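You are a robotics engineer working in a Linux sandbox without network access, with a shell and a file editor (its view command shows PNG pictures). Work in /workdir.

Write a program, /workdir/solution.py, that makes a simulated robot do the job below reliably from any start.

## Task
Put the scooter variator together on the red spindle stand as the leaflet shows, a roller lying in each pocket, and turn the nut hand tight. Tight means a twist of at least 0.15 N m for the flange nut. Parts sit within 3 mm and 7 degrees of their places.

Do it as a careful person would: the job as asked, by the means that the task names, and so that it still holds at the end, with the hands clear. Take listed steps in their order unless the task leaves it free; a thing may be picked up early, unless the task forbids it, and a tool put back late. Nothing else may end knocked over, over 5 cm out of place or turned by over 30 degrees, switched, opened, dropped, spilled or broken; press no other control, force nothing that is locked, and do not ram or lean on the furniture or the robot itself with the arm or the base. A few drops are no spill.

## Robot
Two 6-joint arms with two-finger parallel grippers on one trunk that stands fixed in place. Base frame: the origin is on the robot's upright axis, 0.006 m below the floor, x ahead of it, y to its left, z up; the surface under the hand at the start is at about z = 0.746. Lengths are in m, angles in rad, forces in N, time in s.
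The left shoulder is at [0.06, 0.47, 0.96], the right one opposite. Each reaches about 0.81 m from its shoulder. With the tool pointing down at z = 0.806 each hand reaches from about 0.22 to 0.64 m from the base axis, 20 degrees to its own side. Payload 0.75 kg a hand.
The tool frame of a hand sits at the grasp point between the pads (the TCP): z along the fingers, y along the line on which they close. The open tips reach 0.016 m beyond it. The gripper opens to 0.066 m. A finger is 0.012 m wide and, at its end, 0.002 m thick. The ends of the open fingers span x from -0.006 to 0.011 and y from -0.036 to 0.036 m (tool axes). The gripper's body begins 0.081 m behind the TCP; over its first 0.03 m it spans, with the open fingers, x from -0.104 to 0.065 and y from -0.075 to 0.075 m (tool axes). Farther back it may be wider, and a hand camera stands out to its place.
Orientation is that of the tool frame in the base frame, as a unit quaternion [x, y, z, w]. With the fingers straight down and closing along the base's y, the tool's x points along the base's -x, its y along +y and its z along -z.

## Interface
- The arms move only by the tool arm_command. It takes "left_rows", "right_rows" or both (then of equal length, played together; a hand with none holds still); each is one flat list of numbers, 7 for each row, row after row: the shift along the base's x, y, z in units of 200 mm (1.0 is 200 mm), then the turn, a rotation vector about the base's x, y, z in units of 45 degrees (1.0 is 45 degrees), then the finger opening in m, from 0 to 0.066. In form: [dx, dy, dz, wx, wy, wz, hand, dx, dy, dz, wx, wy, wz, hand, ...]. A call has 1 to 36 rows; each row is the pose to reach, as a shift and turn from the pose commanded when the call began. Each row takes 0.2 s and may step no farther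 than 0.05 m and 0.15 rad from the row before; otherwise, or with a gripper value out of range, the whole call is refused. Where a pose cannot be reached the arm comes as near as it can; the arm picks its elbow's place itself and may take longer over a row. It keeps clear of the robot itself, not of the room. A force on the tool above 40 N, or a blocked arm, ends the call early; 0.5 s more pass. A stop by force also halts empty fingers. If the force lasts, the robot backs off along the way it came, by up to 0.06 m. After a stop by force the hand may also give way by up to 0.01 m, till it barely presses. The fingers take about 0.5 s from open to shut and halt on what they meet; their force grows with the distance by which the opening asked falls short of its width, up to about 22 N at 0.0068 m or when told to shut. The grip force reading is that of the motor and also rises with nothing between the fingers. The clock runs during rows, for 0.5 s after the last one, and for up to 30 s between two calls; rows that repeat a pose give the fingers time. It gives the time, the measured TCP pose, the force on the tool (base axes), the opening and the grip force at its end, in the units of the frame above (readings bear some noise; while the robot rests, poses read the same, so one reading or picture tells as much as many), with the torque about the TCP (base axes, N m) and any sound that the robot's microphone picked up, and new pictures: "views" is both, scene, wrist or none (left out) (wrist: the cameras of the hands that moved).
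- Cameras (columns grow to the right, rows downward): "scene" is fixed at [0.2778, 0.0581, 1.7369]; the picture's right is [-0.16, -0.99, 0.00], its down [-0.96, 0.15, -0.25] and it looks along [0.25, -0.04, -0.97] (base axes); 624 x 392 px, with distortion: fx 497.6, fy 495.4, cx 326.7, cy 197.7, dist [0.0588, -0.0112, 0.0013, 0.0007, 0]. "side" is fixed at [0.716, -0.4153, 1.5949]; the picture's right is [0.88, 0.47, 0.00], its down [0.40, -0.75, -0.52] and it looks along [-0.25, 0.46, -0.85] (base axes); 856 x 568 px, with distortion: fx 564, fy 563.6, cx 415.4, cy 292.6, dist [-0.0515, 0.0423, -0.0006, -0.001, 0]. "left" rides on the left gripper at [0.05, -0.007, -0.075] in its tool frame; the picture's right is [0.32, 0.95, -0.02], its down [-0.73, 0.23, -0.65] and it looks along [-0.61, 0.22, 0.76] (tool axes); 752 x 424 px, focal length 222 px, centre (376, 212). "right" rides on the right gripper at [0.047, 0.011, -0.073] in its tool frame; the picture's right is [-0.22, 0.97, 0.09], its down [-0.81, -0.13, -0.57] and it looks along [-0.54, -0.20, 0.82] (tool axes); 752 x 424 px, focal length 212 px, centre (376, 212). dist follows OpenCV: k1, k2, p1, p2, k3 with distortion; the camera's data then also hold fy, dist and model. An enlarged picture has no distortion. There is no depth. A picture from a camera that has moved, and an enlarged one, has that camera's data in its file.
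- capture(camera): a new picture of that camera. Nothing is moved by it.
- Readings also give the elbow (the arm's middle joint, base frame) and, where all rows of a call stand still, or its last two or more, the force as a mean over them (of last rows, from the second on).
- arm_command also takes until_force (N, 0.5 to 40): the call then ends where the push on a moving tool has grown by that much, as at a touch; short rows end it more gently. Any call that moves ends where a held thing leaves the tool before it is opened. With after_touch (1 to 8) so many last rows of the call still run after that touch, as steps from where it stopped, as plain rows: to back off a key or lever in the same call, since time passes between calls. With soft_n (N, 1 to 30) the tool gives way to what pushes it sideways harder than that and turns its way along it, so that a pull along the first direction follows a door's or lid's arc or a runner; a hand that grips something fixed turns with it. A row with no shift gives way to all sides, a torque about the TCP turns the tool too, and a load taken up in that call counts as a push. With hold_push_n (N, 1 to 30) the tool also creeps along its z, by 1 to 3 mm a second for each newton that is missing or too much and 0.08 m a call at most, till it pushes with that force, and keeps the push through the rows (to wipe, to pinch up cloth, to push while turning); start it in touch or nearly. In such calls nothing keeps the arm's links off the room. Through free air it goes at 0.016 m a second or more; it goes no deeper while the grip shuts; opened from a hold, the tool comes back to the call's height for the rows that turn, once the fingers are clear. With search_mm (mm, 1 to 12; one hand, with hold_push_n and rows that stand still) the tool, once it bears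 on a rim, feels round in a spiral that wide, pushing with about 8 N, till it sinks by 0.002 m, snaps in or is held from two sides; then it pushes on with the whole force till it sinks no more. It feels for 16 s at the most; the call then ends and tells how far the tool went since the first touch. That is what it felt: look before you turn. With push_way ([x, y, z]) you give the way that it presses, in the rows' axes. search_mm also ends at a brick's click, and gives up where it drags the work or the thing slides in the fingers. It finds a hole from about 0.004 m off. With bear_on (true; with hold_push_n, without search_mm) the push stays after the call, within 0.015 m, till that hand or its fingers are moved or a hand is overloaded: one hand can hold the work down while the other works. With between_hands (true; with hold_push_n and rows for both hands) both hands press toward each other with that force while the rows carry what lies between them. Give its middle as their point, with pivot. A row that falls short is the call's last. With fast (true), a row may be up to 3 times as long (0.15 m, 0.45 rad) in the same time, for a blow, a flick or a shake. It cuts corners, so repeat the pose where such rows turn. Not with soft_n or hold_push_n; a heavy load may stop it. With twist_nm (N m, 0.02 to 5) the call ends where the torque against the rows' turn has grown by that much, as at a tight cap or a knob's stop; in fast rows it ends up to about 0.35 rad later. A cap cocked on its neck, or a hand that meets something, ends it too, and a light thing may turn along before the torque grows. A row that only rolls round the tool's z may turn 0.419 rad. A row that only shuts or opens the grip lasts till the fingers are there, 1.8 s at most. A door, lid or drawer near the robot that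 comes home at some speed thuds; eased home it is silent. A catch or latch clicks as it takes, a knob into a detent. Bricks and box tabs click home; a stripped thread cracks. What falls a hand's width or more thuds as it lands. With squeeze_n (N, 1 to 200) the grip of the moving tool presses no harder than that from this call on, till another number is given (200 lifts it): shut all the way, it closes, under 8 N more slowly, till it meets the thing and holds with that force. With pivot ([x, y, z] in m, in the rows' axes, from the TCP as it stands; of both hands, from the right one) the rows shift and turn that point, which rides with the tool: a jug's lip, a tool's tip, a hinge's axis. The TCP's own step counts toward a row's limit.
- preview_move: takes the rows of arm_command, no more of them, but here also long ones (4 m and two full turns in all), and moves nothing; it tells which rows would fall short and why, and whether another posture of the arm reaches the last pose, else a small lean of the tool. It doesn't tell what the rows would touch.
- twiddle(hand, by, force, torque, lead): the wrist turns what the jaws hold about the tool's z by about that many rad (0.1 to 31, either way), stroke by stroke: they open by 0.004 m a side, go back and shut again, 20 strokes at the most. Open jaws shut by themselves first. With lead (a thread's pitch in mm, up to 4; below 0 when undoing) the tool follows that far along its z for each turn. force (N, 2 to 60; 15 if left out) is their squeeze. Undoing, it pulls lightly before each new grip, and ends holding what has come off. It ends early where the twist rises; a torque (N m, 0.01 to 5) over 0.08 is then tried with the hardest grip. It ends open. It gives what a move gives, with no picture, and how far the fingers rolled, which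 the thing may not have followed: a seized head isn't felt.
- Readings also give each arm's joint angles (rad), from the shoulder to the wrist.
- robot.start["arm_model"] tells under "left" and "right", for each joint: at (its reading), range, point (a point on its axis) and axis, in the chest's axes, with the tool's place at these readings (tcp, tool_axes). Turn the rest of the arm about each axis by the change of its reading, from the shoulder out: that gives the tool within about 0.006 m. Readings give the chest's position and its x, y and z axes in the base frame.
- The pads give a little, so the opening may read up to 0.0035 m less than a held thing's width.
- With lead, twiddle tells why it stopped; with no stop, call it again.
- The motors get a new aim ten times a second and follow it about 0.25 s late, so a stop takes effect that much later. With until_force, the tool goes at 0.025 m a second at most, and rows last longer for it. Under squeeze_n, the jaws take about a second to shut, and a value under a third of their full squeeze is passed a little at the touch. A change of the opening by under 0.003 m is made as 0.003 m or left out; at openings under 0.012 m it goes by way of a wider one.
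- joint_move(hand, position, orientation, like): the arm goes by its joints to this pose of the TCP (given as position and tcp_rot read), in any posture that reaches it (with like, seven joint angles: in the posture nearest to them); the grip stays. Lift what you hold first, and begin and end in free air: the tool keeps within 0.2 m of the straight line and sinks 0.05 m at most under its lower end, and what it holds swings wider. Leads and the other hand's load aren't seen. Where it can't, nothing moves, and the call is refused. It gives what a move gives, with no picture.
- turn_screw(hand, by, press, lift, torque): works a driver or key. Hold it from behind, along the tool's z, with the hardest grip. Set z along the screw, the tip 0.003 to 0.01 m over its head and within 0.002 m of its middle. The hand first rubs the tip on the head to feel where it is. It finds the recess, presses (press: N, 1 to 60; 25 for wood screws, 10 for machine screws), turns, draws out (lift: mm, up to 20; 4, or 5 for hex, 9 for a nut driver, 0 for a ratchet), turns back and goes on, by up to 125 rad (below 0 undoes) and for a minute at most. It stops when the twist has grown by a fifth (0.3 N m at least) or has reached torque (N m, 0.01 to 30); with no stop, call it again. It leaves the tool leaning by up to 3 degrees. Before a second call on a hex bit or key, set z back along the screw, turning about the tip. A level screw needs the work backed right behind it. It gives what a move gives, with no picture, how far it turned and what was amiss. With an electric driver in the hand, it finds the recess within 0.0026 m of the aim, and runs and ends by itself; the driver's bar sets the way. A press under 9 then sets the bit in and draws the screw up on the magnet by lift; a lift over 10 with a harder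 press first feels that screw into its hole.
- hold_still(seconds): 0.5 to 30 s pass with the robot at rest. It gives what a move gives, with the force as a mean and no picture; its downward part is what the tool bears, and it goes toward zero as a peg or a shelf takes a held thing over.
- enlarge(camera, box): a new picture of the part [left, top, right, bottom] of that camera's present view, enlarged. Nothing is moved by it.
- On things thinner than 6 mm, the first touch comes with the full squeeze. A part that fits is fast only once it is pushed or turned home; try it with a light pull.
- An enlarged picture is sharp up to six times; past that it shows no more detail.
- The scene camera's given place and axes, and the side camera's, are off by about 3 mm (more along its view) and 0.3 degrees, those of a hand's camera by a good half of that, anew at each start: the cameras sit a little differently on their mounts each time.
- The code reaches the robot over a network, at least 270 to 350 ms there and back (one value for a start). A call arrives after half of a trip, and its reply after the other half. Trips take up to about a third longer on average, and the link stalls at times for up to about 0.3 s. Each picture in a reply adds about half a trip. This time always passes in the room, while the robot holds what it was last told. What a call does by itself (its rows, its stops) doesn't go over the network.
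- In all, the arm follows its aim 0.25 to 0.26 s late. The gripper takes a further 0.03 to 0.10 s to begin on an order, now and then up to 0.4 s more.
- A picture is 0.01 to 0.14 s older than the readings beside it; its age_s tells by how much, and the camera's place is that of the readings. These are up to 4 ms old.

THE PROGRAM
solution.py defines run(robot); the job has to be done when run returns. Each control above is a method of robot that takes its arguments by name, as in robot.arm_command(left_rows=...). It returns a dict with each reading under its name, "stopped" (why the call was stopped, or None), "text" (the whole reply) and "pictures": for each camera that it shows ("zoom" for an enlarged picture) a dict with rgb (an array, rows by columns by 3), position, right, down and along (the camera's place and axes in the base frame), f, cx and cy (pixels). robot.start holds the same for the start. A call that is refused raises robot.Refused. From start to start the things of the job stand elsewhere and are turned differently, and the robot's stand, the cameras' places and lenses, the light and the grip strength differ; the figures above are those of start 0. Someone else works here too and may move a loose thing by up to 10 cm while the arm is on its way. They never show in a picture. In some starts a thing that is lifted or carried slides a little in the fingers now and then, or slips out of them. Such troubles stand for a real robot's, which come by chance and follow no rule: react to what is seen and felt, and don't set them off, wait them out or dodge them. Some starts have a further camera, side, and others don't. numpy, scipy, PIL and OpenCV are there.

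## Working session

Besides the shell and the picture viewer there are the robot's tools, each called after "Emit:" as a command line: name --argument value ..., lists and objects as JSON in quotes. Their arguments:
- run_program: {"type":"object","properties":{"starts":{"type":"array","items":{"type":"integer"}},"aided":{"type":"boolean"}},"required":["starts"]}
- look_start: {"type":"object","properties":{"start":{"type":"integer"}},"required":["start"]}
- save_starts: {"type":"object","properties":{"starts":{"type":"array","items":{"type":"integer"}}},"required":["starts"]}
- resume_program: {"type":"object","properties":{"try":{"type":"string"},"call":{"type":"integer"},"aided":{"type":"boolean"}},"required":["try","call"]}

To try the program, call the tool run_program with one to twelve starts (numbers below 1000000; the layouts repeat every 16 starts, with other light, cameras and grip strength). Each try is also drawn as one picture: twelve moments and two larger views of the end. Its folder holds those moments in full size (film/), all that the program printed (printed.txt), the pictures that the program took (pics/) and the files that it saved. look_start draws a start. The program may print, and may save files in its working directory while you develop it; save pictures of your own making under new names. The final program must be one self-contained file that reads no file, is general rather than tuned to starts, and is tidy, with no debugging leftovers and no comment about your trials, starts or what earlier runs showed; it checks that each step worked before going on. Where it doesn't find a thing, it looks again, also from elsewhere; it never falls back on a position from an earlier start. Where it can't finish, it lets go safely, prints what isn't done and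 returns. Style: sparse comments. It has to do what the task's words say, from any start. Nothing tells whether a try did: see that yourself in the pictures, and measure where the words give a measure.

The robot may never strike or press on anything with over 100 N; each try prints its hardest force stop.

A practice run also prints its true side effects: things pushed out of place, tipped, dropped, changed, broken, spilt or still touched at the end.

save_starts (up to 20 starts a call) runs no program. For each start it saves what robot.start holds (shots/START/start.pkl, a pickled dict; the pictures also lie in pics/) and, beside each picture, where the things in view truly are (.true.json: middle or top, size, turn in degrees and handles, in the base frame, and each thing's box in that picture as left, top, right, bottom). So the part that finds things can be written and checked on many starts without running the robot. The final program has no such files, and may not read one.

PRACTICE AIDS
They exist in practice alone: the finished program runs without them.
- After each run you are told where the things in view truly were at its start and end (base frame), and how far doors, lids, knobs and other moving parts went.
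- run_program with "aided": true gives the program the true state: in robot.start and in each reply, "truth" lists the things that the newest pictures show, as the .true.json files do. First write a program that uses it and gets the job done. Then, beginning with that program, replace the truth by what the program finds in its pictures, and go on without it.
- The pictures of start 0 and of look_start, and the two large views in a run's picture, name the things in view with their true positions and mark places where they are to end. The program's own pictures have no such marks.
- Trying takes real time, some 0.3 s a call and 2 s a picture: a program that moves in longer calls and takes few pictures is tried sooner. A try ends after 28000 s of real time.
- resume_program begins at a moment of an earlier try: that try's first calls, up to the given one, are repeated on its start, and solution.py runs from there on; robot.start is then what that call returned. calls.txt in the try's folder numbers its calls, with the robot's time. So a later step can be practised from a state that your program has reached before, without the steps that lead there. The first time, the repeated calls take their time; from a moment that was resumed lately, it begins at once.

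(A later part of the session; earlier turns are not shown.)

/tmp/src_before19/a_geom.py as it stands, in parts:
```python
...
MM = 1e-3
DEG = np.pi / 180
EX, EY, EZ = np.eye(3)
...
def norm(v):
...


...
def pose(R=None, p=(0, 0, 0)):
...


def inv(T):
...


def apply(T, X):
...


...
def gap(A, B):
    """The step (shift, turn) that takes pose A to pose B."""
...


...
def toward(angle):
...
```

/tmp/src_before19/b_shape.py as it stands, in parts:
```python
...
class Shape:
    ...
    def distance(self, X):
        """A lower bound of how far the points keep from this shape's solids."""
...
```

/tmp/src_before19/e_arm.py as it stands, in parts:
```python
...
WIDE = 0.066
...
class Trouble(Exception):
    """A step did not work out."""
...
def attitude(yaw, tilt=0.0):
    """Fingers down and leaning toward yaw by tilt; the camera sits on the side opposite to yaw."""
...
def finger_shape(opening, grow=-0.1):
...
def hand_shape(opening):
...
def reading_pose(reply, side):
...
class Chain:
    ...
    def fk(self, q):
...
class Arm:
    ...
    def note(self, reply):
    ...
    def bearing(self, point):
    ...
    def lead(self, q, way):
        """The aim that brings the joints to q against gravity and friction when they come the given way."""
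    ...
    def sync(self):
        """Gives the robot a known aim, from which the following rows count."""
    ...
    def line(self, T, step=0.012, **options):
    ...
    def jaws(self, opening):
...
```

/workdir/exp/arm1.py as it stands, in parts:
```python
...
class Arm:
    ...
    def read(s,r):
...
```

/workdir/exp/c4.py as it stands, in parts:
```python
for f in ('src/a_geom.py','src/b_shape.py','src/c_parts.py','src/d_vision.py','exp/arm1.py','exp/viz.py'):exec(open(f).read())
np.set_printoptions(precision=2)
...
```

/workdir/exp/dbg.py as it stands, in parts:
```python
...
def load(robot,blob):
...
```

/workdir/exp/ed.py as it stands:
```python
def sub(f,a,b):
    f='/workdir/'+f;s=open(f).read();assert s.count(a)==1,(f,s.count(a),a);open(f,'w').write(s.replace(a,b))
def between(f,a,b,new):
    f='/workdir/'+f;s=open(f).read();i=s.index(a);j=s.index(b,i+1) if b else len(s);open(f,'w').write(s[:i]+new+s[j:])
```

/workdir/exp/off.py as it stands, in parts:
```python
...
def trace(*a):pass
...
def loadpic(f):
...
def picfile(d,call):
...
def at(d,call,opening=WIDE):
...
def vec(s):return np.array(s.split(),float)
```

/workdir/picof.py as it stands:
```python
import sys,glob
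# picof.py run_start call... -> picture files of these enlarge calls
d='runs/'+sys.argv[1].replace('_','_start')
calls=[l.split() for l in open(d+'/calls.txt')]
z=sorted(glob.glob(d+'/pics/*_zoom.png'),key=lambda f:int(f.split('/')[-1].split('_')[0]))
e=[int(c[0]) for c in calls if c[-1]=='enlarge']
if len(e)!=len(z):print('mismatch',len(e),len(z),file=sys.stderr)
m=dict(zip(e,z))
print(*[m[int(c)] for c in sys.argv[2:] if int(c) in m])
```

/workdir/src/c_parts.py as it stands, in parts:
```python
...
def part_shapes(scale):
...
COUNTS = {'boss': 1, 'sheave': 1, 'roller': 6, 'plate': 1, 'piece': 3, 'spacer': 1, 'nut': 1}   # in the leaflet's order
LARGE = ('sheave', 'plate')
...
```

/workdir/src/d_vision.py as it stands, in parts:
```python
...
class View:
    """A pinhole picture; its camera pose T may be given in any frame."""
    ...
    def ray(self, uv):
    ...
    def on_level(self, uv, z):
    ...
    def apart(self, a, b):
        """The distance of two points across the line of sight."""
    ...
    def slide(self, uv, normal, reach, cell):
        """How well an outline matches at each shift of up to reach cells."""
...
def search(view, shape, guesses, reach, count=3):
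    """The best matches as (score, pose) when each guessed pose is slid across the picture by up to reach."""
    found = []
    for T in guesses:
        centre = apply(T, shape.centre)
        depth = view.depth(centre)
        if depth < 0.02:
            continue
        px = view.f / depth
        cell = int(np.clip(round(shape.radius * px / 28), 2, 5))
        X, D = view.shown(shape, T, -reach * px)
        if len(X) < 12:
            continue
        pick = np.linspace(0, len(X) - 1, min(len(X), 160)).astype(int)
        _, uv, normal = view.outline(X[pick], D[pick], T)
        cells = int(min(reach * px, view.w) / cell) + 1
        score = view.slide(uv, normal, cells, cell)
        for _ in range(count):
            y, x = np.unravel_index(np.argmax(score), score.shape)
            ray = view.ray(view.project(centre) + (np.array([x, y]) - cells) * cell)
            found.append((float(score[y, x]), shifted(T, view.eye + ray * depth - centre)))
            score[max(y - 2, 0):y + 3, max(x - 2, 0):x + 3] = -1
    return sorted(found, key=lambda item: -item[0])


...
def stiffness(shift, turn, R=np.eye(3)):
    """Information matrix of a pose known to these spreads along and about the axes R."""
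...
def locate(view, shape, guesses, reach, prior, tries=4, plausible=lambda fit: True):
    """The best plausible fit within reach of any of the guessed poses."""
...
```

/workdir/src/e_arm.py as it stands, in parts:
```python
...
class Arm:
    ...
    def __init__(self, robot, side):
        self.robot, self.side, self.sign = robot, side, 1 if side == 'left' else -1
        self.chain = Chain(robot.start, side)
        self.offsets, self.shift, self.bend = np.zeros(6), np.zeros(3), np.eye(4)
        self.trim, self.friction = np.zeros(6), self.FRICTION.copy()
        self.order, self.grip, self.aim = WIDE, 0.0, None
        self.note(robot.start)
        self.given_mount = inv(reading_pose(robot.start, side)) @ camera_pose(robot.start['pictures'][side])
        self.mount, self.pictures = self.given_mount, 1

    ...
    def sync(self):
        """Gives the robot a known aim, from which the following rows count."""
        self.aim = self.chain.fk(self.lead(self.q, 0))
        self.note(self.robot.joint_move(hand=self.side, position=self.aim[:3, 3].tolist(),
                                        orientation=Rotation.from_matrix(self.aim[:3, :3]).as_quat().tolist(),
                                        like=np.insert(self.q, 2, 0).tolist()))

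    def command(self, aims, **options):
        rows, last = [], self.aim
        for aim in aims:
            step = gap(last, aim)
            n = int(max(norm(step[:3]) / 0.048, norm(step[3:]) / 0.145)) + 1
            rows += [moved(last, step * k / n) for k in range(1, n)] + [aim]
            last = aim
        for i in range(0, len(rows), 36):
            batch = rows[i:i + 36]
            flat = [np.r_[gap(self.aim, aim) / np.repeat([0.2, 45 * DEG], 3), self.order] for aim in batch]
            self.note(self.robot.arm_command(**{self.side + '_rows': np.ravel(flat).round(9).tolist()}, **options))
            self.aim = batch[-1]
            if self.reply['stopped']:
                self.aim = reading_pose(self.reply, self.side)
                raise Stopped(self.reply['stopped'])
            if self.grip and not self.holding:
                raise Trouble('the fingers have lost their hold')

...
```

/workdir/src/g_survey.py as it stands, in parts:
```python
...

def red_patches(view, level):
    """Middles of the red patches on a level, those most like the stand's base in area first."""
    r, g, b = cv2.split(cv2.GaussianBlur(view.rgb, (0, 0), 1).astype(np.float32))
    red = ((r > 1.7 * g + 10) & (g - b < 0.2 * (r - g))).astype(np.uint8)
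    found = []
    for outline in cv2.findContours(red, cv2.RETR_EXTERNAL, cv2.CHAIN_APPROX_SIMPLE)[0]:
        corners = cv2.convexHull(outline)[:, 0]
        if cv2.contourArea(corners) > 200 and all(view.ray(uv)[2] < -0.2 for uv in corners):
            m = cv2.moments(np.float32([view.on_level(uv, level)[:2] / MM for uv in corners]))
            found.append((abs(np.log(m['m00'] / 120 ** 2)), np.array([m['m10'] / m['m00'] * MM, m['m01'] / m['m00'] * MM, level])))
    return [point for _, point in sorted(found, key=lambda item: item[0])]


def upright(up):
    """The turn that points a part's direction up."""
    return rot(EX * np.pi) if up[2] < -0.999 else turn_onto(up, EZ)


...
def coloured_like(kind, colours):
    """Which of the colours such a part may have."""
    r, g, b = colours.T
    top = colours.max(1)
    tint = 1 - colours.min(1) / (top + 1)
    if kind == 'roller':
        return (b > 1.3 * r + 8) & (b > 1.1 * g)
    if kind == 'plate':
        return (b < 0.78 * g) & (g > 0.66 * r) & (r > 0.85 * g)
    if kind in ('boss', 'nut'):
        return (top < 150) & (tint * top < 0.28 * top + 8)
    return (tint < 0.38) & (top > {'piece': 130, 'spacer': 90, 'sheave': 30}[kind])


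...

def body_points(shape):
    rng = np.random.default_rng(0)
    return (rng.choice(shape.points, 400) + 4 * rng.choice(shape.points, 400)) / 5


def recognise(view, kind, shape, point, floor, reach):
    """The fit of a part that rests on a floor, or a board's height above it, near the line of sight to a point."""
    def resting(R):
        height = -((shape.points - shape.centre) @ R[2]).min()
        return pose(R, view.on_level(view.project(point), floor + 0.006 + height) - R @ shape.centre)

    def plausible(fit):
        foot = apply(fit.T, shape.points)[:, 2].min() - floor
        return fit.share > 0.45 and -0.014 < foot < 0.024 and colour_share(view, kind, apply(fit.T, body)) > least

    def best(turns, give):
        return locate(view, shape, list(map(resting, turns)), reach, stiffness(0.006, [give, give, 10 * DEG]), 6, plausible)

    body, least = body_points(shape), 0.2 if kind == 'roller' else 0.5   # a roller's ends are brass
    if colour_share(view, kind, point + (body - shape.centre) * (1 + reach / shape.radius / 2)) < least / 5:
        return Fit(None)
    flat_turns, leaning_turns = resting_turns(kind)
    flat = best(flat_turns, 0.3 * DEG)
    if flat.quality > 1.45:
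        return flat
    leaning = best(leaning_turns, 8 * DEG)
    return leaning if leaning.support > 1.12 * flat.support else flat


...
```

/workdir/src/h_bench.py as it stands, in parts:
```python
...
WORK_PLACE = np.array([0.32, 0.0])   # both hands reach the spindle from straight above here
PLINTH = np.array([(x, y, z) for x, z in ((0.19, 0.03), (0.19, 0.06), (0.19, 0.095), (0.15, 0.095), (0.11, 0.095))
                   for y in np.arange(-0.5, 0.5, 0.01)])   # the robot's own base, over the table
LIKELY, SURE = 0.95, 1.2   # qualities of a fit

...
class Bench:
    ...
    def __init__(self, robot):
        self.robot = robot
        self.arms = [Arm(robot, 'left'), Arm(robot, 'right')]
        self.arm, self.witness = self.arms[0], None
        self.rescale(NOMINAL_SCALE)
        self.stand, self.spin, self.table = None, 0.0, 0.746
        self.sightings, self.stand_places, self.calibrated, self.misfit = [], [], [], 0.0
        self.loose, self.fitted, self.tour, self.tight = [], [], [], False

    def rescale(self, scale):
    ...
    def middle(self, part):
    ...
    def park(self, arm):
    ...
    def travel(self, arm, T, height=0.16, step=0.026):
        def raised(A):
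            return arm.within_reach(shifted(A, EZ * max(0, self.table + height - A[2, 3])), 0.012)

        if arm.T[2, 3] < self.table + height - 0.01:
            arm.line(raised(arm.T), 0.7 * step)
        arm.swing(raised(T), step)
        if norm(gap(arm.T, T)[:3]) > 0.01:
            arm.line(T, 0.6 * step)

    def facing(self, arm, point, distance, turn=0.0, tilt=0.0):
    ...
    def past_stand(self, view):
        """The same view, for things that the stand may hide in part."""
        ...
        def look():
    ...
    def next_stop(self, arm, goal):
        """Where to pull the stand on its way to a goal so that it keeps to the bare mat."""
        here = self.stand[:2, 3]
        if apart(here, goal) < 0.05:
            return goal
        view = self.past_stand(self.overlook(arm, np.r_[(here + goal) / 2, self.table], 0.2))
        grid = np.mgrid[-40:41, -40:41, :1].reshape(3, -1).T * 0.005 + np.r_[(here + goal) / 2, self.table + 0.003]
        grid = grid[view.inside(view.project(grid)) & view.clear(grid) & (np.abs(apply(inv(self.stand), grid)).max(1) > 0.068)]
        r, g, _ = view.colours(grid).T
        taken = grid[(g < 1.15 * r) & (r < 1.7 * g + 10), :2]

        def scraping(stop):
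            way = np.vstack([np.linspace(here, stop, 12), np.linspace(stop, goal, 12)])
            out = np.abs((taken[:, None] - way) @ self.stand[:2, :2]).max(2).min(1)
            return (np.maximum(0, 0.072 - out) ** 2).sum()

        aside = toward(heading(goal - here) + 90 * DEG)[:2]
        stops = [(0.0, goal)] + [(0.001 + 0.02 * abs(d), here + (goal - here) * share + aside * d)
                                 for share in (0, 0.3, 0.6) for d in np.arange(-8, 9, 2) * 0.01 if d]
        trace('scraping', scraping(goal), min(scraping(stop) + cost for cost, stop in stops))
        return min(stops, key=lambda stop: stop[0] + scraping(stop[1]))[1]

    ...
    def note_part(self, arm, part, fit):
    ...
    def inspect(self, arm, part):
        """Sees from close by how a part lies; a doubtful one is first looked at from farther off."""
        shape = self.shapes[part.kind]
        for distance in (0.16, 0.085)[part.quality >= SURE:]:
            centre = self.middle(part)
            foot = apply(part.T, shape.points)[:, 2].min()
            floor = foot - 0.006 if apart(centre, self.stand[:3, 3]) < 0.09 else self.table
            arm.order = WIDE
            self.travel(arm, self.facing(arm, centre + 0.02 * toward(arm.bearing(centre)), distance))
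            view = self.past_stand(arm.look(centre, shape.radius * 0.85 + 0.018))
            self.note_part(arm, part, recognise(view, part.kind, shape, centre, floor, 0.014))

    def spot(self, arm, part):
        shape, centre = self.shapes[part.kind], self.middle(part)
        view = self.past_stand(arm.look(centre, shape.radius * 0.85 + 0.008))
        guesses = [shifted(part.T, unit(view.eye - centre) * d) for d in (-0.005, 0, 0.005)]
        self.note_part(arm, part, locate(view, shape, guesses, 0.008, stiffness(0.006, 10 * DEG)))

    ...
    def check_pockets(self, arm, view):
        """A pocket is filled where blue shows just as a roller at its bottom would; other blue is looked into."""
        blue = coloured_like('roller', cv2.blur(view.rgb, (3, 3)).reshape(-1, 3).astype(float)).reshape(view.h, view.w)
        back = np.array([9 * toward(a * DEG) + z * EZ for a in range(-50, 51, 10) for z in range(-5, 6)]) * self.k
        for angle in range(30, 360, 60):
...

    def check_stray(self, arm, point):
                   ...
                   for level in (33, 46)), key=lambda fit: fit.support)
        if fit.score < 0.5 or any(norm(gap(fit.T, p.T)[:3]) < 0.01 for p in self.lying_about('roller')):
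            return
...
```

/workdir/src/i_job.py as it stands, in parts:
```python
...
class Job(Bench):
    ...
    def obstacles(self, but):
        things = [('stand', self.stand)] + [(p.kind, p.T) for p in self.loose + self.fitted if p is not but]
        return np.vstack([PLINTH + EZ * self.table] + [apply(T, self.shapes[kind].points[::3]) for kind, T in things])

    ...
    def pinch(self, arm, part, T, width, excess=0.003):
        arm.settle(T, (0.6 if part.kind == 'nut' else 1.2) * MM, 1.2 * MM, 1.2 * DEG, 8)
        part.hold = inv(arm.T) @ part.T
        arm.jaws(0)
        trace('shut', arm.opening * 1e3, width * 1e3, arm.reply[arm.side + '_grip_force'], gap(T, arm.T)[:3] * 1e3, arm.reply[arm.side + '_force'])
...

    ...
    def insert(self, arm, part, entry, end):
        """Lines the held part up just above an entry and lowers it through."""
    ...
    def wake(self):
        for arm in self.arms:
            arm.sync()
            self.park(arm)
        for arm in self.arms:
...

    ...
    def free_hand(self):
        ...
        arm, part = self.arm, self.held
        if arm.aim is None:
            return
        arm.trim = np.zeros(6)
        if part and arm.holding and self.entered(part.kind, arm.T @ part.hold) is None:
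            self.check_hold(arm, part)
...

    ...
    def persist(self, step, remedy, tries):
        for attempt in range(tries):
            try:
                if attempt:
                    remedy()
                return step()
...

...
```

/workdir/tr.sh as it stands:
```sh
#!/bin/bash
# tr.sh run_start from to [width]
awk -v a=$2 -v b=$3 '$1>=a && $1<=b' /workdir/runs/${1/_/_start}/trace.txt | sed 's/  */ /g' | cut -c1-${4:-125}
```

```bash
cd /workdir && ls -t exp | head -24 | tr '\n' ' '; ls runs/*/tiles.pkl | wc -l; cat > /tmp/e5.py <<'E'
exec(open('/workdir/exp/ed.py').read())
G='src/g_survey.py';H='src/h_bench.py';J='src/i_job.py';C='src/c_parts.py';V='src/d_vision.py';A='src/e_arm.py'
# stops
sub(A,"        self.order, self.grip, self.aim = WIDE, 0.0, None\n","        self.order, self.grip, self.aim, self.adrift = WIDE, 0.0, reading_pose(robot.start, side), True\n")
sub(A,'''        """Gives the robot a known aim, from which the following rows count."""
        self.aim = self.chain.fk(self.lead(self.q, 0))
        self.note(self.robot.joint_move(hand=self.side, position=self.aim[:3, 3].tolist(),
                                        orientation=Rotation.from_matrix(self.aim[:3, :3]).as_quat().tolist(),
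                                        like=np.insert(self.q, 2, 0).tolist()))
''','''        """Gives the robot a known aim, from which the following rows count; at the start and after a stop it is unknown."""
        aim = self.chain.fk(self.lead(self.q, 0))
        self.note(self.robot.joint_move(hand=self.side, position=aim[:3, 3].tolist(),
                                        orientation=Rotation.from_matrix(aim[:3, :3]).as_quat().tolist(),
                                        like=np.insert(self.q, 2, 0).tolist()))
        self.aim, self.adrift = aim, bool(self.reply['stopped'])
''')
sub(A,"                self.aim = reading_pose(self.reply, self.side)\n","                self.aim, self.adrift = reading_pose(self.reply, self.side), True\n")
sub(H,"""            arm.line(raised(arm.T), 0.7 * step)
""","""            arm.line(raised(arm.T), 0.7 * step)
        if arm.adrift:
            arm.sync()
""")
sub(A,"        aim = self.chain.fk(self.lead(self.q, 0))\n","        self.trim, self.friction = np.zeros(6), self.FRICTION.copy()\n        aim = self.chain.fk(self.lead(self.q, 0))\n")
sub(J,"            arm.sync()\n            self.park(arm)","            self.park(arm)")
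sub(J,"        if arm.aim is None:\n            return\n","")
# red
between(G,"def red_patches","def upright",'''def redness(colours):
    """A measure that tells the stand's red from wood in warm or cold light."""
    r, g, b = np.moveaxis(colours.astype(float), -1, 0)
    return (r - g - np.maximum(g - b, 0)) / (r + g + b + 30)


def red_patches(view, level):
    """Middles of the red patches on a level, those most like the stand's base in area first."""
    red, found = redness(cv2.GaussianBlur(view.rgb, (0, 0), 1)), []
    for least in (0.07, 0.11, 0.18):
        for outline in cv2.findContours(np.uint8(red > least), cv2.RETR_EXTERNAL, cv2.CHAIN_APPROX_SIMPLE)[0]:
            corners = cv2.convexHull(outline)[:, 0]
            if cv2.contourArea(corners) > 200 and all(view.ray(uv)[2] < -0.2 for uv in corners):
                m = cv2.moments(np.float32([view.on_level(uv, level)[:2] / MM for uv in corners]))
                found.append((abs(np.log(m['m00'] / 120 ** 2)), np.r_[np.array([m['m10'], m['m01']]) / m['m00'] * MM, level]))
    points = [point for _, point in sorted(found, key=lambda item: item[0])]
    return [p for i, p in enumerate(points) if all(apart(p, other) > 0.02 for other in points[:i])]


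''')
sub(H,"""        r, g, _ = view.colours(grid).T
        taken = grid[(g < 1.15 * r) & (r < 1.7 * g + 10), :2]
""","""        colours = view.colours(grid)
        taken = grid[(colours[:, 1] < 1.15 * colours[:, 0]) & (redness(colours) < 0.11), :2]
""")
sub(G,"        return (b < 0.78 * g) & (g > 0.66 * r) & (r > 0.85 * g)","        return ((b < 0.78 * g) | (top > 240)) & (g > 0.66 * r) & (r > 0.85 * g)")
sub(G,"0.2 if kind == 'roller' else 0.5   # a roller's ends are brass","0.2 if kind in ('roller', 'plate') else 0.5   # brass ends; mirrored light")
# strays
sub(H,"""        blue = coloured_like('roller', cv2.blur(view.rgb, (3, 3)).reshape(-1, 3).astype(float)).reshape(view.h, view.w)
""","""        blue = full_blue(view)
""")
sub(G,"def body_points",'''def full_blue(view):
    """The mask of the rollers' blue, without its dim reflections."""
    colours = cv2.blur(view.rgb, (3, 3)).reshape(-1, 3).astype(float)
    depth = (colours[:, 2] - colours[:, 0]) * coloured_like('roller', colours)
    return (depth > 0.5 * np.percentile(np.r_[depth[depth > 0], 100], 75)).reshape(view.h, view.w)


def body_points''')
sub(H,"        if fit.score < 0.5 or any(norm","        if fit.quality < 0.8 or any(norm")
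E
python3 /tmp/e5.py
cat > exp/reg.py <<'E'
exec(open('/workdir/exp/off.py').read())
import time
# build: reg.py make ; test: reg.py K N
if sys.argv[1]=='make':
    S=[]
    for d in sorted(glob.glob('runs/019_start*')):
        L=open(d+'/trace.txt').read();seen=[]
        for c,k,s,cl,p in re.findall(r'(?m)^(\d+) +recognise (\w+) (\S+) (\S+) \d+ \[(.*?)\]',L):
            p=vec(p)*MM
            if apart(p,WORK_PLACE)<.07 or sum(apart(p,o)<.006 for o in seen)>0:continue
            seen.append(p);job,arm,v=at(d,int(c));sh=job.shapes[k]
            ce=v.on_level((v.w/2,v.h/2),p[2]+sh.centre[2]) if k not in LARGE else p+sh.centre
            S.append((d[14:],int(c),k,float(s)+float(cl),picfile(d,int(c)),v.T,arm.T,ce,job.table,job.scale))
    pickle.dump(S,open('/tmp/reg.pkl','wb'));print(len(S))
else:
    for e in sys.argv[2:]:exec(e)
    R=[];t=time.time()
    for n,c,k,q,f,T,tool,ce,table,scale in pickle.load(open('/tmp/reg.pkl','rb')):
        v=View(loadpic(f[:-4]),T);v.blockers=[(finger_shape(WIDE,.7),tool)]
        fit=recognise(v,k,part_shapes(scale)[k],ce,table,.014);R.append((n,c,k,q,fit.quality,fit.support))
    pickle.dump(R,open('/tmp/reg_%s.pkl'%sys.argv[1],'wb'))
    print(sys.argv[1],'%.0fs'%(time.time()-t),{k:'%.2f'%np.mean([r[4] for r in R if r[2]==k]) for k in COUNTS},['%s_%d %s %.2f'%(r[0],r[1],r[2],r[4]) for r in R if r[4]<1.0])
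E
export OMP_NUM_THREADS=1 OPENBLAS_NUM_THREADS=1; python3 exp/reg.py make; python3 exp/reg.py old
```

```text
t6.py off.py t5.py t4.py t3.py dbg.py t2.py cover.py t1.py lint.py s5.py s4.py s3.py s2.py s1.py nut1.py main2.py state.py ed.py main1.py c4.py h7.py h6.py h5.py 4
160
old 78s {'boss': '1.49', 'sheave': '1.72', 'roller': '1.39', 'plate': '1.55', 'piece': '1.61', 'spacer': '1.50', 'nut': '1.57'} ['116_119 boss 0.98', '116_129 boss 0.87', '119_628 piece 0.60']
```

```bash
cd /workdir && cat > /tmp/e6.py <<'E'
exec(open('/workdir/exp/ed.py').read())
G='src/g_survey.py';V='src/d_vision.py'
sub(G,"(depth > 0.5 * np.percentile(np.r_[depth[depth > 0], 100], 75))","(depth > 0.5 * np.percentile(np.r_[depth[depth > 60], 100], 70))")
sub(V,"""        pick = np.linspace(0, len(X) - 1, min(len(X), 160)).astype(int)
        _, uv, normal = view.outline(X[pick], D[pick], T)
""","""        _, uv, normal = view.outline(X, D, T)
        pick = np.unique(uv // (2 * cell) @ [1, 4096], return_index=True)[1]
        pick = np.sort(pick)[np.linspace(0, len(pick) - 1, min(len(pick), 160)).astype(int)]
""")
sub(V,"view.slide(uv, normal, cells, cell)","view.slide(uv[pick], normal[pick], cells, cell)")
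sub(V,"np.clip(round(shape.radius * px / 28), 2, 5)","np.clip(round(shape.radius * px / CD), 2, CM)")
E
python3 /tmp/e6.py; export OMP_NUM_THREADS=1 OPENBLAS_NUM_THREADS=1; (python3 exp/reg.py a 'CD=28;CM=5' & python3 exp/reg.py b 'CD=18;CM=7'; wait); python3 - <<'E'
import pickle,numpy as np
R={n:pickle.load(open('/tmp/reg_%s.pkl'%n,'rb')) for n in('old','a','b')}
S=np.array([[r[5] for r in R[n]] for n in R]);best=S.max(0)
for n,s in zip(R,S):print(n,[(R[n][i][:3],round(s[i]/best[i],2)) for i in np.nonzero(s<.93*best)[0]])
E
head -c 1500 exp/s5.py
```

```text
b 73s {'boss': '1.49', 'sheave': '1.70', 'roller': '1.39', 'plate': '1.55', 'piece': '1.63', 'spacer': '1.50', 'nut': '1.57'} ['116_119 boss 0.93', '116_129 boss 0.91']
a 75s {'boss': '1.49', 'sheave': '1.72', 'roller': '1.39', 'plate': '1.55', 'piece': '1.61', 'spacer': '1.50', 'nut': '1.57'} ['116_119 boss 0.96', '116_129 boss 0.91', '119_628 piece 0.60']
old [(('116', 119, 'boss'), np.float64(0.8)), (('119', 628, 'piece'), np.float64(0.53))]
a [(('119', 628, 'piece'), np.float64(0.53))]
b [(('15', 251, 'sheave'), np.float64(0.9))]
exec(open('/workdir/exp/off.py').read())
sys.path.insert(0,'/workdir');from mont import mont
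rows=sum((pickle.load(open('/tmp/r%d.pkl'%i,'rb')) for i in(1,2)),[]);ims=[]
for k in NAMES.values():
    for ok in(True,False):
        R=[r for r in rows if r[0]==k and r[1]==ok and r[3]>.8]
        R.sort(key=lambda r:r[4]*(1 if ok else -1))
        if R:print(k,ok,len(R),' '.join('%.2f/%.2f'%(r[2],r[4]) for r in R[:8]),'foot',np.percentile([r[6]*1e3 for r in R],[0,100]),'t %.2f'%np.mean([r[7] for r in R]))
        if k=='piece':ims+=[r[8] for r in R[:20 if ok else 7]]
mont(ims,9,150,h=150)
```

```bash
cd /workdir && python3 - <<'E'
exec(open('/workdir/exp/ed.py').read())
sub('src/d_vision.py',"px / CD), 2, CM)","px / 18), 2, 6)")
E
cat > exp/probe.py <<'E'
import re
def run(robot):
    job=Job(robot);out=open('probe.txt','w');arm=job.arms[0]
    for a in job.arms:job.park(a)
    job.travel(arm,pose(attitude(-60*DEG),[.36,.14,.95]))
    for y,z,tilt in((.14,.76,0),(.14,.80,0),(.14,.85,0),(.14,.90,0),(0,.76,0),(.33,.76,0),(.14,.755,45)):
        for yaw in range(-180,91,30):
            R=attitude(yaw*DEG,tilt*DEG);x0=.37+.12*(tilt>0)
            xs=x0-np.arange(34)*(.006 if not tilt else .009)
            P=[pose(R,[x0,y,.93])]+[pose(R,[x,y,z]) for x in xs]
            rows=[np.r_[gap(arm.aim,T)/np.repeat([.2,45*DEG],3),.03] for T in P]
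            try:t=robot.preview_move(left_rows=np.ravel(rows).tolist())
            except robot.Refused as e:t={'text':str(e)}
            print(y,z,tilt,yaw,'|',repr({k:v for k,v in t.items() if k!='pictures'}),file=out,flush=True)
E
python3 build.py dev probe
```

```text
(no output)
```

Emit:
run_program --starts '[2]'

```text
start 2: the program ran to its end; ended at 43 s after 75 calls; force stops 0; side effects: none; picture: runs/020_start2/film.png
truly, at the start (base frame, m): spindle stand middle [0.487, 0.023, 0.785], turned -85.0 degrees; drive boss middle [0.519, 0.186, 0.767], turned -87.0 degrees; sliding sheave middle [0.448, 0.314, 0.773], turned -58.0 degrees; blue roller middle [0.456, -0.087, 0.757], turned -92.0 degrees; blue roller middle [0.43, -0.188, 0.757], turned 72.0 degrees; blue roller middle [0.513, -0.14, 0.757], turned 92.0 degrees; blue roller middle [0.514, -0.171, 0.757], turned 83.0 degrees; blue roller middle [0.55, -0.105, 0.757], turned 76.0 degrees; blue roller middle [0.553, -0.193, 0.757], turned 80.0 degrees; ramp plate middle [0.645, 0.316, 0.757], turned 122.0 degrees; slide piece middle [0.532, -0.281, 0.756], turned 35.0 degrees; slide piece middle [0.507, -0.288, 0.756], turned 35.0 degrees; slide piece middle [0.538, -0.242, 0.756], turned 48.0 degrees; spacer middle [0.606, 0.127, 0.749], turned -35.0 degrees; flange nut middle [0.637, 0.234, 0.755], turned 53.0 degrees; roller board middle [0.498, -0.194, 0.745], turned -100.0 degrees
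truly, at the end (base frame, m): spindle stand middle [0.487, 0.023, 0.785], turned -85.0 degrees; drive boss middle [0.519, 0.186, 0.767], turned -87.0 degrees; sliding sheave middle [0.448, 0.314, 0.773], turned -58.0 degrees; blue roller middle [0.456, -0.087, 0.757], turned -92.0 degrees; blue roller middle [0.43, -0.188, 0.757], turned 72.0 degrees; blue roller middle [0.513, -0.14, 0.757], turned 92.0 degrees; blue roller middle [0.514, -0.171, 0.757], turned 83.0 degrees; blue roller middle [0.55, -0.105, 0.757], turned 76.0 degrees; blue roller middle [0.553, -0.193, 0.757], turned 80.0 degrees; ramp plate middle [0.645, 0.316, 0.757], turned 122.0 degrees; slide piece middle [0.532, -0.281, 0.756], turned 35.0 degrees; slide piece middle [0.507, -0.288, 0.756], turned 35.0 degrees; slide piece middle [0.538, -0.242, 0.756], turned 48.0 degrees; spacer middle [0.606, 0.127, 0.749], turned -35.0 degrees; flange nut middle [0.637, 0.234, 0.755], turned 53.0 degrees; sheave board middle [0.542, 0.247, 0.744], turned -97.0 degrees
```

```bash
cd /workdir && sed -n '5p' runs/020_start2/probe.txt | cut -c1-900
```

```text
0.14 0.76 0 -60 | {'stopped': None, 'text': "left hand would fall short: row 23, 24, 25, 26, 27, 28, 29, 30, 31, 32, 33, 34, 35 (row 23: the arm would meet the robot's body; short by 0.005 m and 0.0 rad; no clear posture reaches the last pose from here)", 'left hand would fall short': "row 23, 24, 25, 26, 27, 28, 29, 30, 31, 32, 33, 34, 35 (row 23: the arm would meet the robot's body; short by 0.005 m and 0.0 rad; no clear posture reaches the last pose from here)"}
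```

```bash
cd /workdir && cat > exp/t7.py <<'E'
exec(open('/workdir/exp/off.py').read())
D=[];last=None
for l in open('runs/020_start2/probe.txt'):
    y,z,tilt,yaw=map(float,l.split('|')[0].split());m=re.search(r'\(row (\d+): (.*?); short by (\S+) m',l)
    if (y,z,tilt)!=last:print('\n',y,z,tilt,end=': ');last=(y,z,tilt)
    x0=.37+.12*(tilt>0)
    if m:
        x=x0-(int(m[1])-2)*(.006 if not tilt else .009)
        print('%d:%.0f%s'%(yaw,x*1e3,'' if 'body' in m[2] else '*'),end=' ')
        if 'body' in m[2]:D.append((x,y,z,tilt,yaw))
    else:print('%d:-'%yaw,end=' ')
print()
pickle.dump(D,open('/tmp/probe.pkl','wb'))
h=hand_shape(.03)
for top in(.833,.845,.855):
    P=np.array([(x,y,z) for x,z in[(.19,z) for z in np.arange(top,.76,-.012)]+[(x,top) for x in np.arange(.11,.19,.012)] for y in np.arange(-.5,.5,.01)])
    print(top,[round(1e3*h.distance(apply(inv(pose(attitude(yaw*DEG,tilt*DEG),[x,y,z])),P))) for x,y,z,tilt,yaw in D])
E
python3 exp/t7.py
```

```text
 0.14 0.76 0.0: -180:202 -150:226 -120:244 -90:244 -60:244 -30:226 0:232 30:226 60:244 90:250 
 0.14 0.8 0.0: -180:196 -150:220 -120:232 -90:226 -60:232 -30:214 0:190 30:214 60:232 90:226 
 0.14 0.85 0.0: -180:178 -150:190 -120:202 -90:208 -60:208 -30:196 0:184 30:196 60:208 90:208 
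 0.14 0.9 0.0: -180:- -150:- -120:- -90:- -60:- -30:- 0:- 30:- 60:- 90:- 
 0.0 0.76 0.0: -180:202 -150:226 -120:244 -90:244 -60:244 -30:226 0:232 30:226 60:244 90:250 
 0.33 0.76 0.0: -180:202 -150:226 -120:244 -90:244 -60:244 -30:226 0:232 30:226 60:244 90:250 
 0.14 0.755 45.0: -180:499* -150:499* -120:220 -90:247 -60:274 -30:283 0:310 30:292 60:274 90:499* 
0.833 [-8, -4, -2, 1, -1, -4, 1, -4, -1, 7, -8, -3, 2, -2, 3, -7, -8, -7, 3, -2, 3, 2, 1, 2, 1, 1, 3, 1, 1, 2, -8, -4, -2, 1, -1, -4, 1, -4, -1, 7, -8, -4, -2, 1, -1, -4, 1, -4, -1, 7, -9, -18, -27, -28, -2, -24, -27]
0.845 [-8, -4, -4, -4, -4, -10, -10, -10, -4, -4, -9, -7, -2, -7, -2, -8, -9, -8, -2, -7, -2, 0, 1, -2, -1, -1, -2, -1, -1, -2, -8, -4, -4, -4, -4, -10, -10, -10, -4, -4, -8, -4, -4, -4, -4, -10, -10, -10, -4, -4, -9, -18, -29, -32, -11, -30, -29]
0.855 [-14, -14, -14, -14, -14, -14, -9, -14, -14, -14, -9, -10, -6, -10, -6, -9, -9, -9, -6, -10, -3, -4, -3, -2, -3, -3, -3, -3, -3, -2, -14, -14, -14, -14, -14, -14, -9, -14, -14, -14, -14, -14, -14, -14, -14, -14, -9, -14, -14, -14, -9, -18, -30, -32, -18, -31, -30]
```

```bash
cd /workdir && ./tr.sh 019_2 660 810 130 | grep -E 'shut|grasp' | uniq -w 12; ./tr.sh 019_120 430 612 110 | grep -vE 'pocket|locate|cheapest|hold change' | head -30; ./tr.sh 019_120 1225 1270 150 | tail -8
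```

```text
660 grasp spacer 0.1057 [ 1.1 0.5 2. -0.1 0.7 -1. ] True 0
677 shut 0 25.35 19.4 [ 3.8 10.2 15. ] [-3.4, 5.7, 3.1]
690 grasp spacer 0.126 [ 1.1 0.5 2. -0.1 0.7 -2.1] True 0
693 grasp spacer 0.1407 [ 1.1 0.5 2. -0.1 0.7 -2.1] True 0
710 shut 0 25.35 18.5 [ 0.7 16.1 17.6] [-3.4, 5.9, 2.4]
723 grasp spacer 0.02071 [ 1.1 0.5 2. -0.1 0.7 -0.5] True 0
726 grasp spacer 0.05589 [ 1.1 0.5 2. -0.1 0.7 -0.5] True 0
743 shut 0 25.35 18.9 [-5.9 16.8 9.2] [0.7, -0.5, -0.7]
756 grasp spacer 0.08721 [ 1.1 0.5 2. -0.1 0.7 -1.5] True 0
759 grasp spacer 0.169 [ 1.1 0.5 2. -0.1 0.7 -1.6] True 0
776 shut 0 25.35 17.1 [ 6.2 9.2 15. ] [-3.9, 6.4, 1.8]
789 grasp spacer 3.002 [ 1. 0.5 1.9 -0. 0.8 0.5] True 0.0002645
792 grasp spacer 3.008 [ 1. 0.5 1.9 -0. 0.8 0.5] True 0.0002285
809 shut 0 25.35 19.2 [-11.9 14.2 9.6] [-1.2, 3.4, 3.0]
432 entry 12 [ 0.2 0.1 0.4 -8.7 3.8 -3. ] [-4.8, -7.9, 0.9]
433 press 2.302 [ 0. 0.1 4.3 -4.2 -0.1 -2.7] [2.1, 2.6, 3.8] 0.0134
434 press 0 [ -0.3 -0.9 0.4 -10. 2.4 -2.6] [-1.9, -2.5, 2.2] 0.0134
439 ===== roller 1.274
442 recognise roller 0.70 0.58 222 [ 506.4 -124.5 753.2] 90.1
442 grasp roller 0.09812 [ 0.7 1. 0.9 0. 1.2 -0.9] True 0
445 grasp roller 1.344 [ 0.7 1. 1. -0. 1.2 -0.9] True 0
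462 shut 0 13.87 21.1 [2.5 2.5 7.5] [13.1, 10.3, -3.3]
462 SETBACK the grip missed the roller
470 seen roller 1.316 [ 506.6 -124.6 751.5] 90.01 []
470 ===== roller 1.316
473 recognise roller 0.70 0.54 218 [ 506.2 -124.6 753.4] 89.98
473 grasp roller 0.01773 [ 0.7 1. 0.9 0. 1.2 -0.9] True 0
476 grasp roller 0.3093 [ 0.7 1. 0.9 0. 1.2 -0.9] True 0
493 shut 0 13.87 19.8 [3.4 2.3 6.5] [10.1, 7.6, -4.8]
493 SETBACK the grip missed the roller
501 seen roller 1.332 [ 506.5 -125. 751.3] 90 []
501 ===== roller 1.332
504 recognise roller 0.70 0.56 219 [ 506.4 -124.6 753.6] 89.93
504 grasp roller 0.06649 [ 0.7 1. 0.9 0. 1.2 -0.9] True 0
507 grasp roller 0.01984 [ 0.7 1. 0.9 0. 1.2 -0.9] True 0
524 shut 13.2 13.87 27 [0.6 1.4 4. ] [4.6, 3.0, 0.1]
546 entry 12 [ 0.7 -0.1 4.8 -8.4 3.4 -2.3] [3.7, 6.4, -2.4]
547 press 6.742 [ 1.3 1.4 14.7 -5. 0.5 1.5] [0.0, -0.8, 2.3] 0.0132
548 press 8.72 [ 1.8 2.2 14.9 -3.1 -0.1 -0.5] [7.8, 15.1, -2.9] 0.0132
549 press 5.907 [ 1.7 3.4 15.2 3.2 0.4 -0.4] [0.2, -0.7, -0.5] 0.0132
565 entry 12 [ 1.1 1.7 7. -0.8 1.3 -9.6] [3.3, 5.9, -0.7]
566 press 8.895 [ 0.9 1.9 16.9 -0.7 1.3 -7.7] [0.4, 1.5, 2.1] 0.0132
567 press 10.89 [ 1.5 2.9 19.8 -2.7 1.8 -2.1] [4.4, 7.2, -0.1] 0.0132
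568 press 10.8 [ 1.7 3.4 19.2 2.6 -1.6 -2. ] [5.5, 13.0, -1.1] 0.0132
1252 locate roller 0.73 0.67 201 [271.7 -88.7 766.4] d [-1. -0.1 -0.2] [-0. -0.1 0. ]
1252 hold change [-0.1 0.9 0.5] [ 0. 0.1 -0. ]
1252 cheapest table 0.8197
1252 set down 38.77 [ 0.8 0.8 1.5 0. 1.4 -0. ] [1. 0. 0.] [ 289.1 -230. 744. ] 0
1258 press 37.29 [ 1.3 -2.4 57.4 11.5 -10.2 0.2] [-4.4, -4.9, -1.3] 0.0168
1259 press 51.45 [ 0.8 -2.9 70.3 8.8 -4.6 -0.1] [-2.9, -2.9, -2.4] 0.0168
1260 press 61.26 [ 2.9 -0.4 83.1 16.8 -12.3 0.5] [-2.4, -3.5, -0.2] 0.0168
1261 > arm_command heard: thud
```

View /workdir/runs/019_start120/film.png

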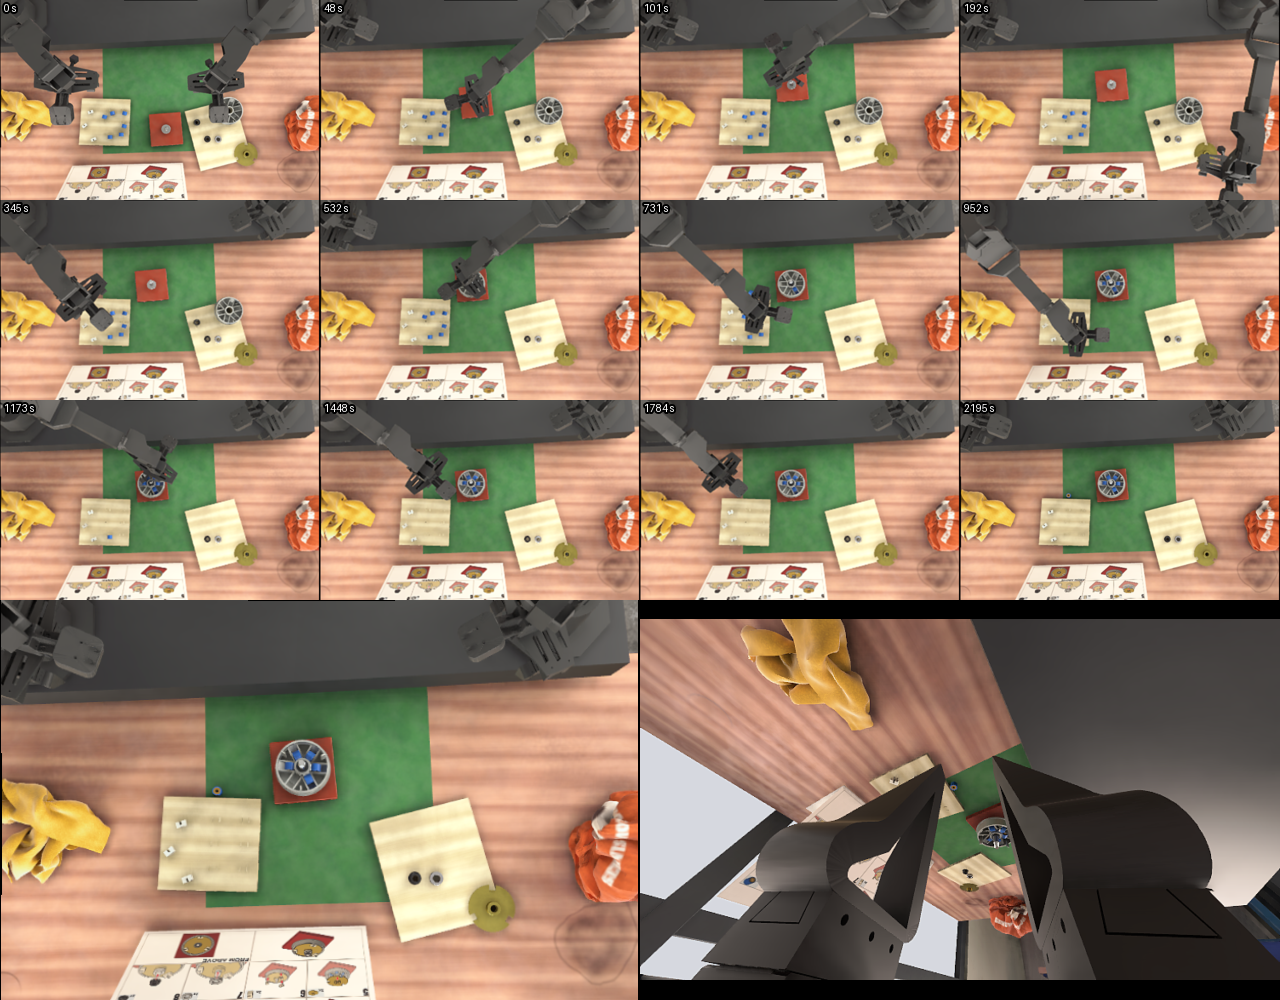

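```bash
cd /workdir && cat > /tmp/e7.py <<'E'
exec(open('/workdir/exp/ed.py').read())
G='src/g_survey.py';H='src/h_bench.py';J='src/i_job.py';C='src/c_parts.py';V='src/d_vision.py';A='src/e_arm.py'
between(H,"PLINTH =","LIKELY, SURE","""PLINTH = np.array([(x, y, z) for x, z in product((0.11, 0.15, 0.185, 0.207), (0.765, 0.795, 0.825, 0.85))
                   for y in np.arange(-0.5, 0.5, 0.012) if x > 0.2 or z > 0.84])   # the robot's own base, with a margin
""")
sub(J,"[PLINTH + EZ * self.table]","[PLINTH]")
sub(A,"""            self.aim = batch[-1]
""","""            self.aim, self.adrift = batch[-1], self.adrift or 'out of reach' in self.reply['text']
""")
sub(A,'''"""Gives the robot a known aim, from which the following rows count; at the start and after a stop it is unknown."""''','''"""Gives the robot a known aim, from which the rows count. A stopped or shortened move leaves it unknown."""''')
sub(J,"        arm.trim = np.zeros(6)\n","        arm.trim, arm.adrift = np.zeros(6), True\n")
sub(H,"        self.loose, self.fitted, self.tour, self.tight = [], [], [], False\n","        self.loose, self.fitted, self.tour, self.tight, self.attempt = [], [], [], False, 0\n")
between(H,"""        shape = self.shapes[part.kind]
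        for distance in (0.16""","    def spot(self","""        shape, sure, turn = self.shapes[part.kind], part.quality >= SURE, (0, 0, 70, -70)[self.attempt % 4] * DEG
        for distance in (0.16, 0.085)[sure:]:
            centre = self.middle(part)
            foot = apply(part.T, shape.points)[:, 2].min()
            floor = foot - 0.006 if apart(centre, self.stand[:3, 3]) < 0.09 else self.table
            arm.order = WIDE
            self.travel(arm, self.facing(arm, centre + 0.4 * shape.radius * toward(arm.bearing(centre) - turn), distance, turn))
            view = self.past_stand(arm.look(centre, shape.radius * 0.85 + 0.018))
            anew = recognise(view, part.kind, shape, centre, floor, 0.014)
            same = locate(view, shape, [part.T], 0.008, stiffness(0.006, [DEG, DEG, 10 * DEG]))
            self.note_part(arm, part, same if sure and same.quality > 1 and same.support > 1.2 * anew.support else anew)

""")
sub(J,"""        for attempt in range(tries):
            try:
                if attempt:""","""        for attempt in range(tries):
            self.attempt = attempt
            try:
                if attempt:""")
sub(J,"""        part.hold = inv(arm.T) @ part.T
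        arm.jaws(0)""","""        if norm(gap(arm.T, T)[:3]) > 0.006:
            raise Trouble(f'the fingers do not get round the {part.kind}')
        part.hold = inv(arm.T) @ part.T
        arm.jaws(0)""")
E
python3 /tmp/e7.py; cat > exp/t8.py <<'E'
exec(open('/workdir/exp/off.py').read())
for d in sorted(glob.glob('runs/01[89]_start*')):
    z=sorted(glob.glob(d+'/pics/*_zoom.png'),key=lambda f:int(f.split('/')[-1].split('_')[0]))
    for f in z[:8]:
        p=loadpic(f[:-4])
        if p['f']<400:break
    v=View(p);n=int(d.split('start')[1])%16;t=json.load(open(glob.glob('shots/%d/pics/*scene.true.json'%n)[0]))['things'][0]['centre']
    mat=np.median(v.colours(np.array([(x,y,.74) for x in np.arange(.3,.4,.01) for y in np.arange(-.05,.05,.01)])),0)
    print(d[5:],[round(apart(q,np.array(t))*1e3) for q in red_patches(v,.76)][:4],'mat %.2f'%(mat[1]/mat[0]),end='; ')
print()
for d in sorted(glob.glob('shots/*')):
    s=pickle.load(open(d+'/start.pkl','rb'));t=json.load(open(glob.glob(d+'/pics/*scene.true.json')[0]))['things'][0]['centre']
    print(d[6:],*[[round(apart(q,np.array(t))*1e3) for q in red_patches(View(s['pictures'][c]),.76)][:2] for c in('left','right')],end='; ')
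E
python3 exp/t8.py; python3 build.py final && python3 exp/lint.py; python3 build.py dev
```

```text
018_start14 [876, 1071, 13, 945] mat 1.73; 018_start15 [7, 1108, 1339, 917] mat 1.36; 018_start19 [5, 278, 1008, 495] mat 1.43; 018_start2 [54, 1023, 1139, 1323] mat 1.51; 019_start112 [14, 249, 398, 50] mat 1.61; 019_start113 [10, 1096, 953, 848] mat 1.88; 019_start116 [5, 289, 1147, 1126] mat 1.52; 019_start117 [13, 331, 1086, 365] mat 1.57; 019_start118 [8, 302, 27, 54] mat 1.75; 019_start119 [22, 278, 493] mat 1.64; 019_start120 [23, 1118, 202, 404] mat 1.62; 019_start122 [767, 24, 817, 1005] mat 1.54; 019_start125 [12, 976, 937, 1056] mat 1.34; 019_start14 [883, 13, 1080, 941] mat 1.73; 019_start15 [7, 1415, 1116, 924] mat 1.38; 019_start2 [19, 931, 909, 222] mat 1.54; 
0 [24, 1039] [807, 755]; 1 [773, 626] [674, 645]; 10 [27, 742] [35]; 100 [20, 901] [11, 798]; 1000 [623, 925] [630, 686]; 1001 [700, 30] [708, 769]; 1002 [675, 753] [762, 206]; 1003 [8, 994] [21, 981]; 11 [1120, 372] [19, 1049]; 12 [928, 602] [35]; 13 [839, 662] [717, 8]; 14 [607, 10] [781, 15]; 15 [23, 1057] [899, 47]; 16 [1181, 537] [824, 883]; 18 [28, 689] [626, 656]; 2 [919, 36] [33, 725]; 20 [866, 40] [853, 17]; 3 [22, 925] [762, 724]; 32 [25, 977] [12, 55]; 36 [813, 840] [810, 893]; 4 [672, 17] [842, 815]; 5 [776, 242] [1026, 299]; 52 [1007, 15] [781, 703]; 54321 [745, 777] [445, 642]; 6 [816, 809] [24, 833]; 7 [17, 795] [27, 1137]; 777777 [26, 776] [725, 804]; 8 [451, 21] [695, 165]; 9 [686, 625] []; 99999 [855, 807] [891, 462]; undefined set()
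attrs set()
unused {'_', 'run'}
```

```bash
cd /workdir && python3 - <<'E'
exec(open('/workdir/exp/ed.py').read())
sub('src/g_survey.py',"sorted(found, key=lambda item: item[0])]\n","sorted(found, key=lambda item: item[0]) if point[0] < 0.75]\n")
sub('src/g_survey.py',"Middles of the red patches on a level, those","Middles of the red patches within reach on a level, those")
E
python3 exp/t8.py | head -1 | sed 's/mat [0-9.]*//g;s/_start/_/g'; python3 build.py dev
```

```text
018_14 [13, 370, 220] ; 018_15 [7, 1339, 197] ; 018_19 [5] ; 018_2 [54] ; 019_112 [14, 50] ; 019_113 [10, 300, 220] ; 019_116 [5, 289] ; 019_117 [13] ; 019_118 [8, 27, 54] ; 019_119 [22] ; 019_120 [23, 202, 525, 429] ; 019_122 [24, 211, 240] ; 019_125 [12, 274, 248] ; 019_14 [13, 368, 219] ; 019_15 [7, 1415, 198] ; 019_2 [19, 222] ; 
```

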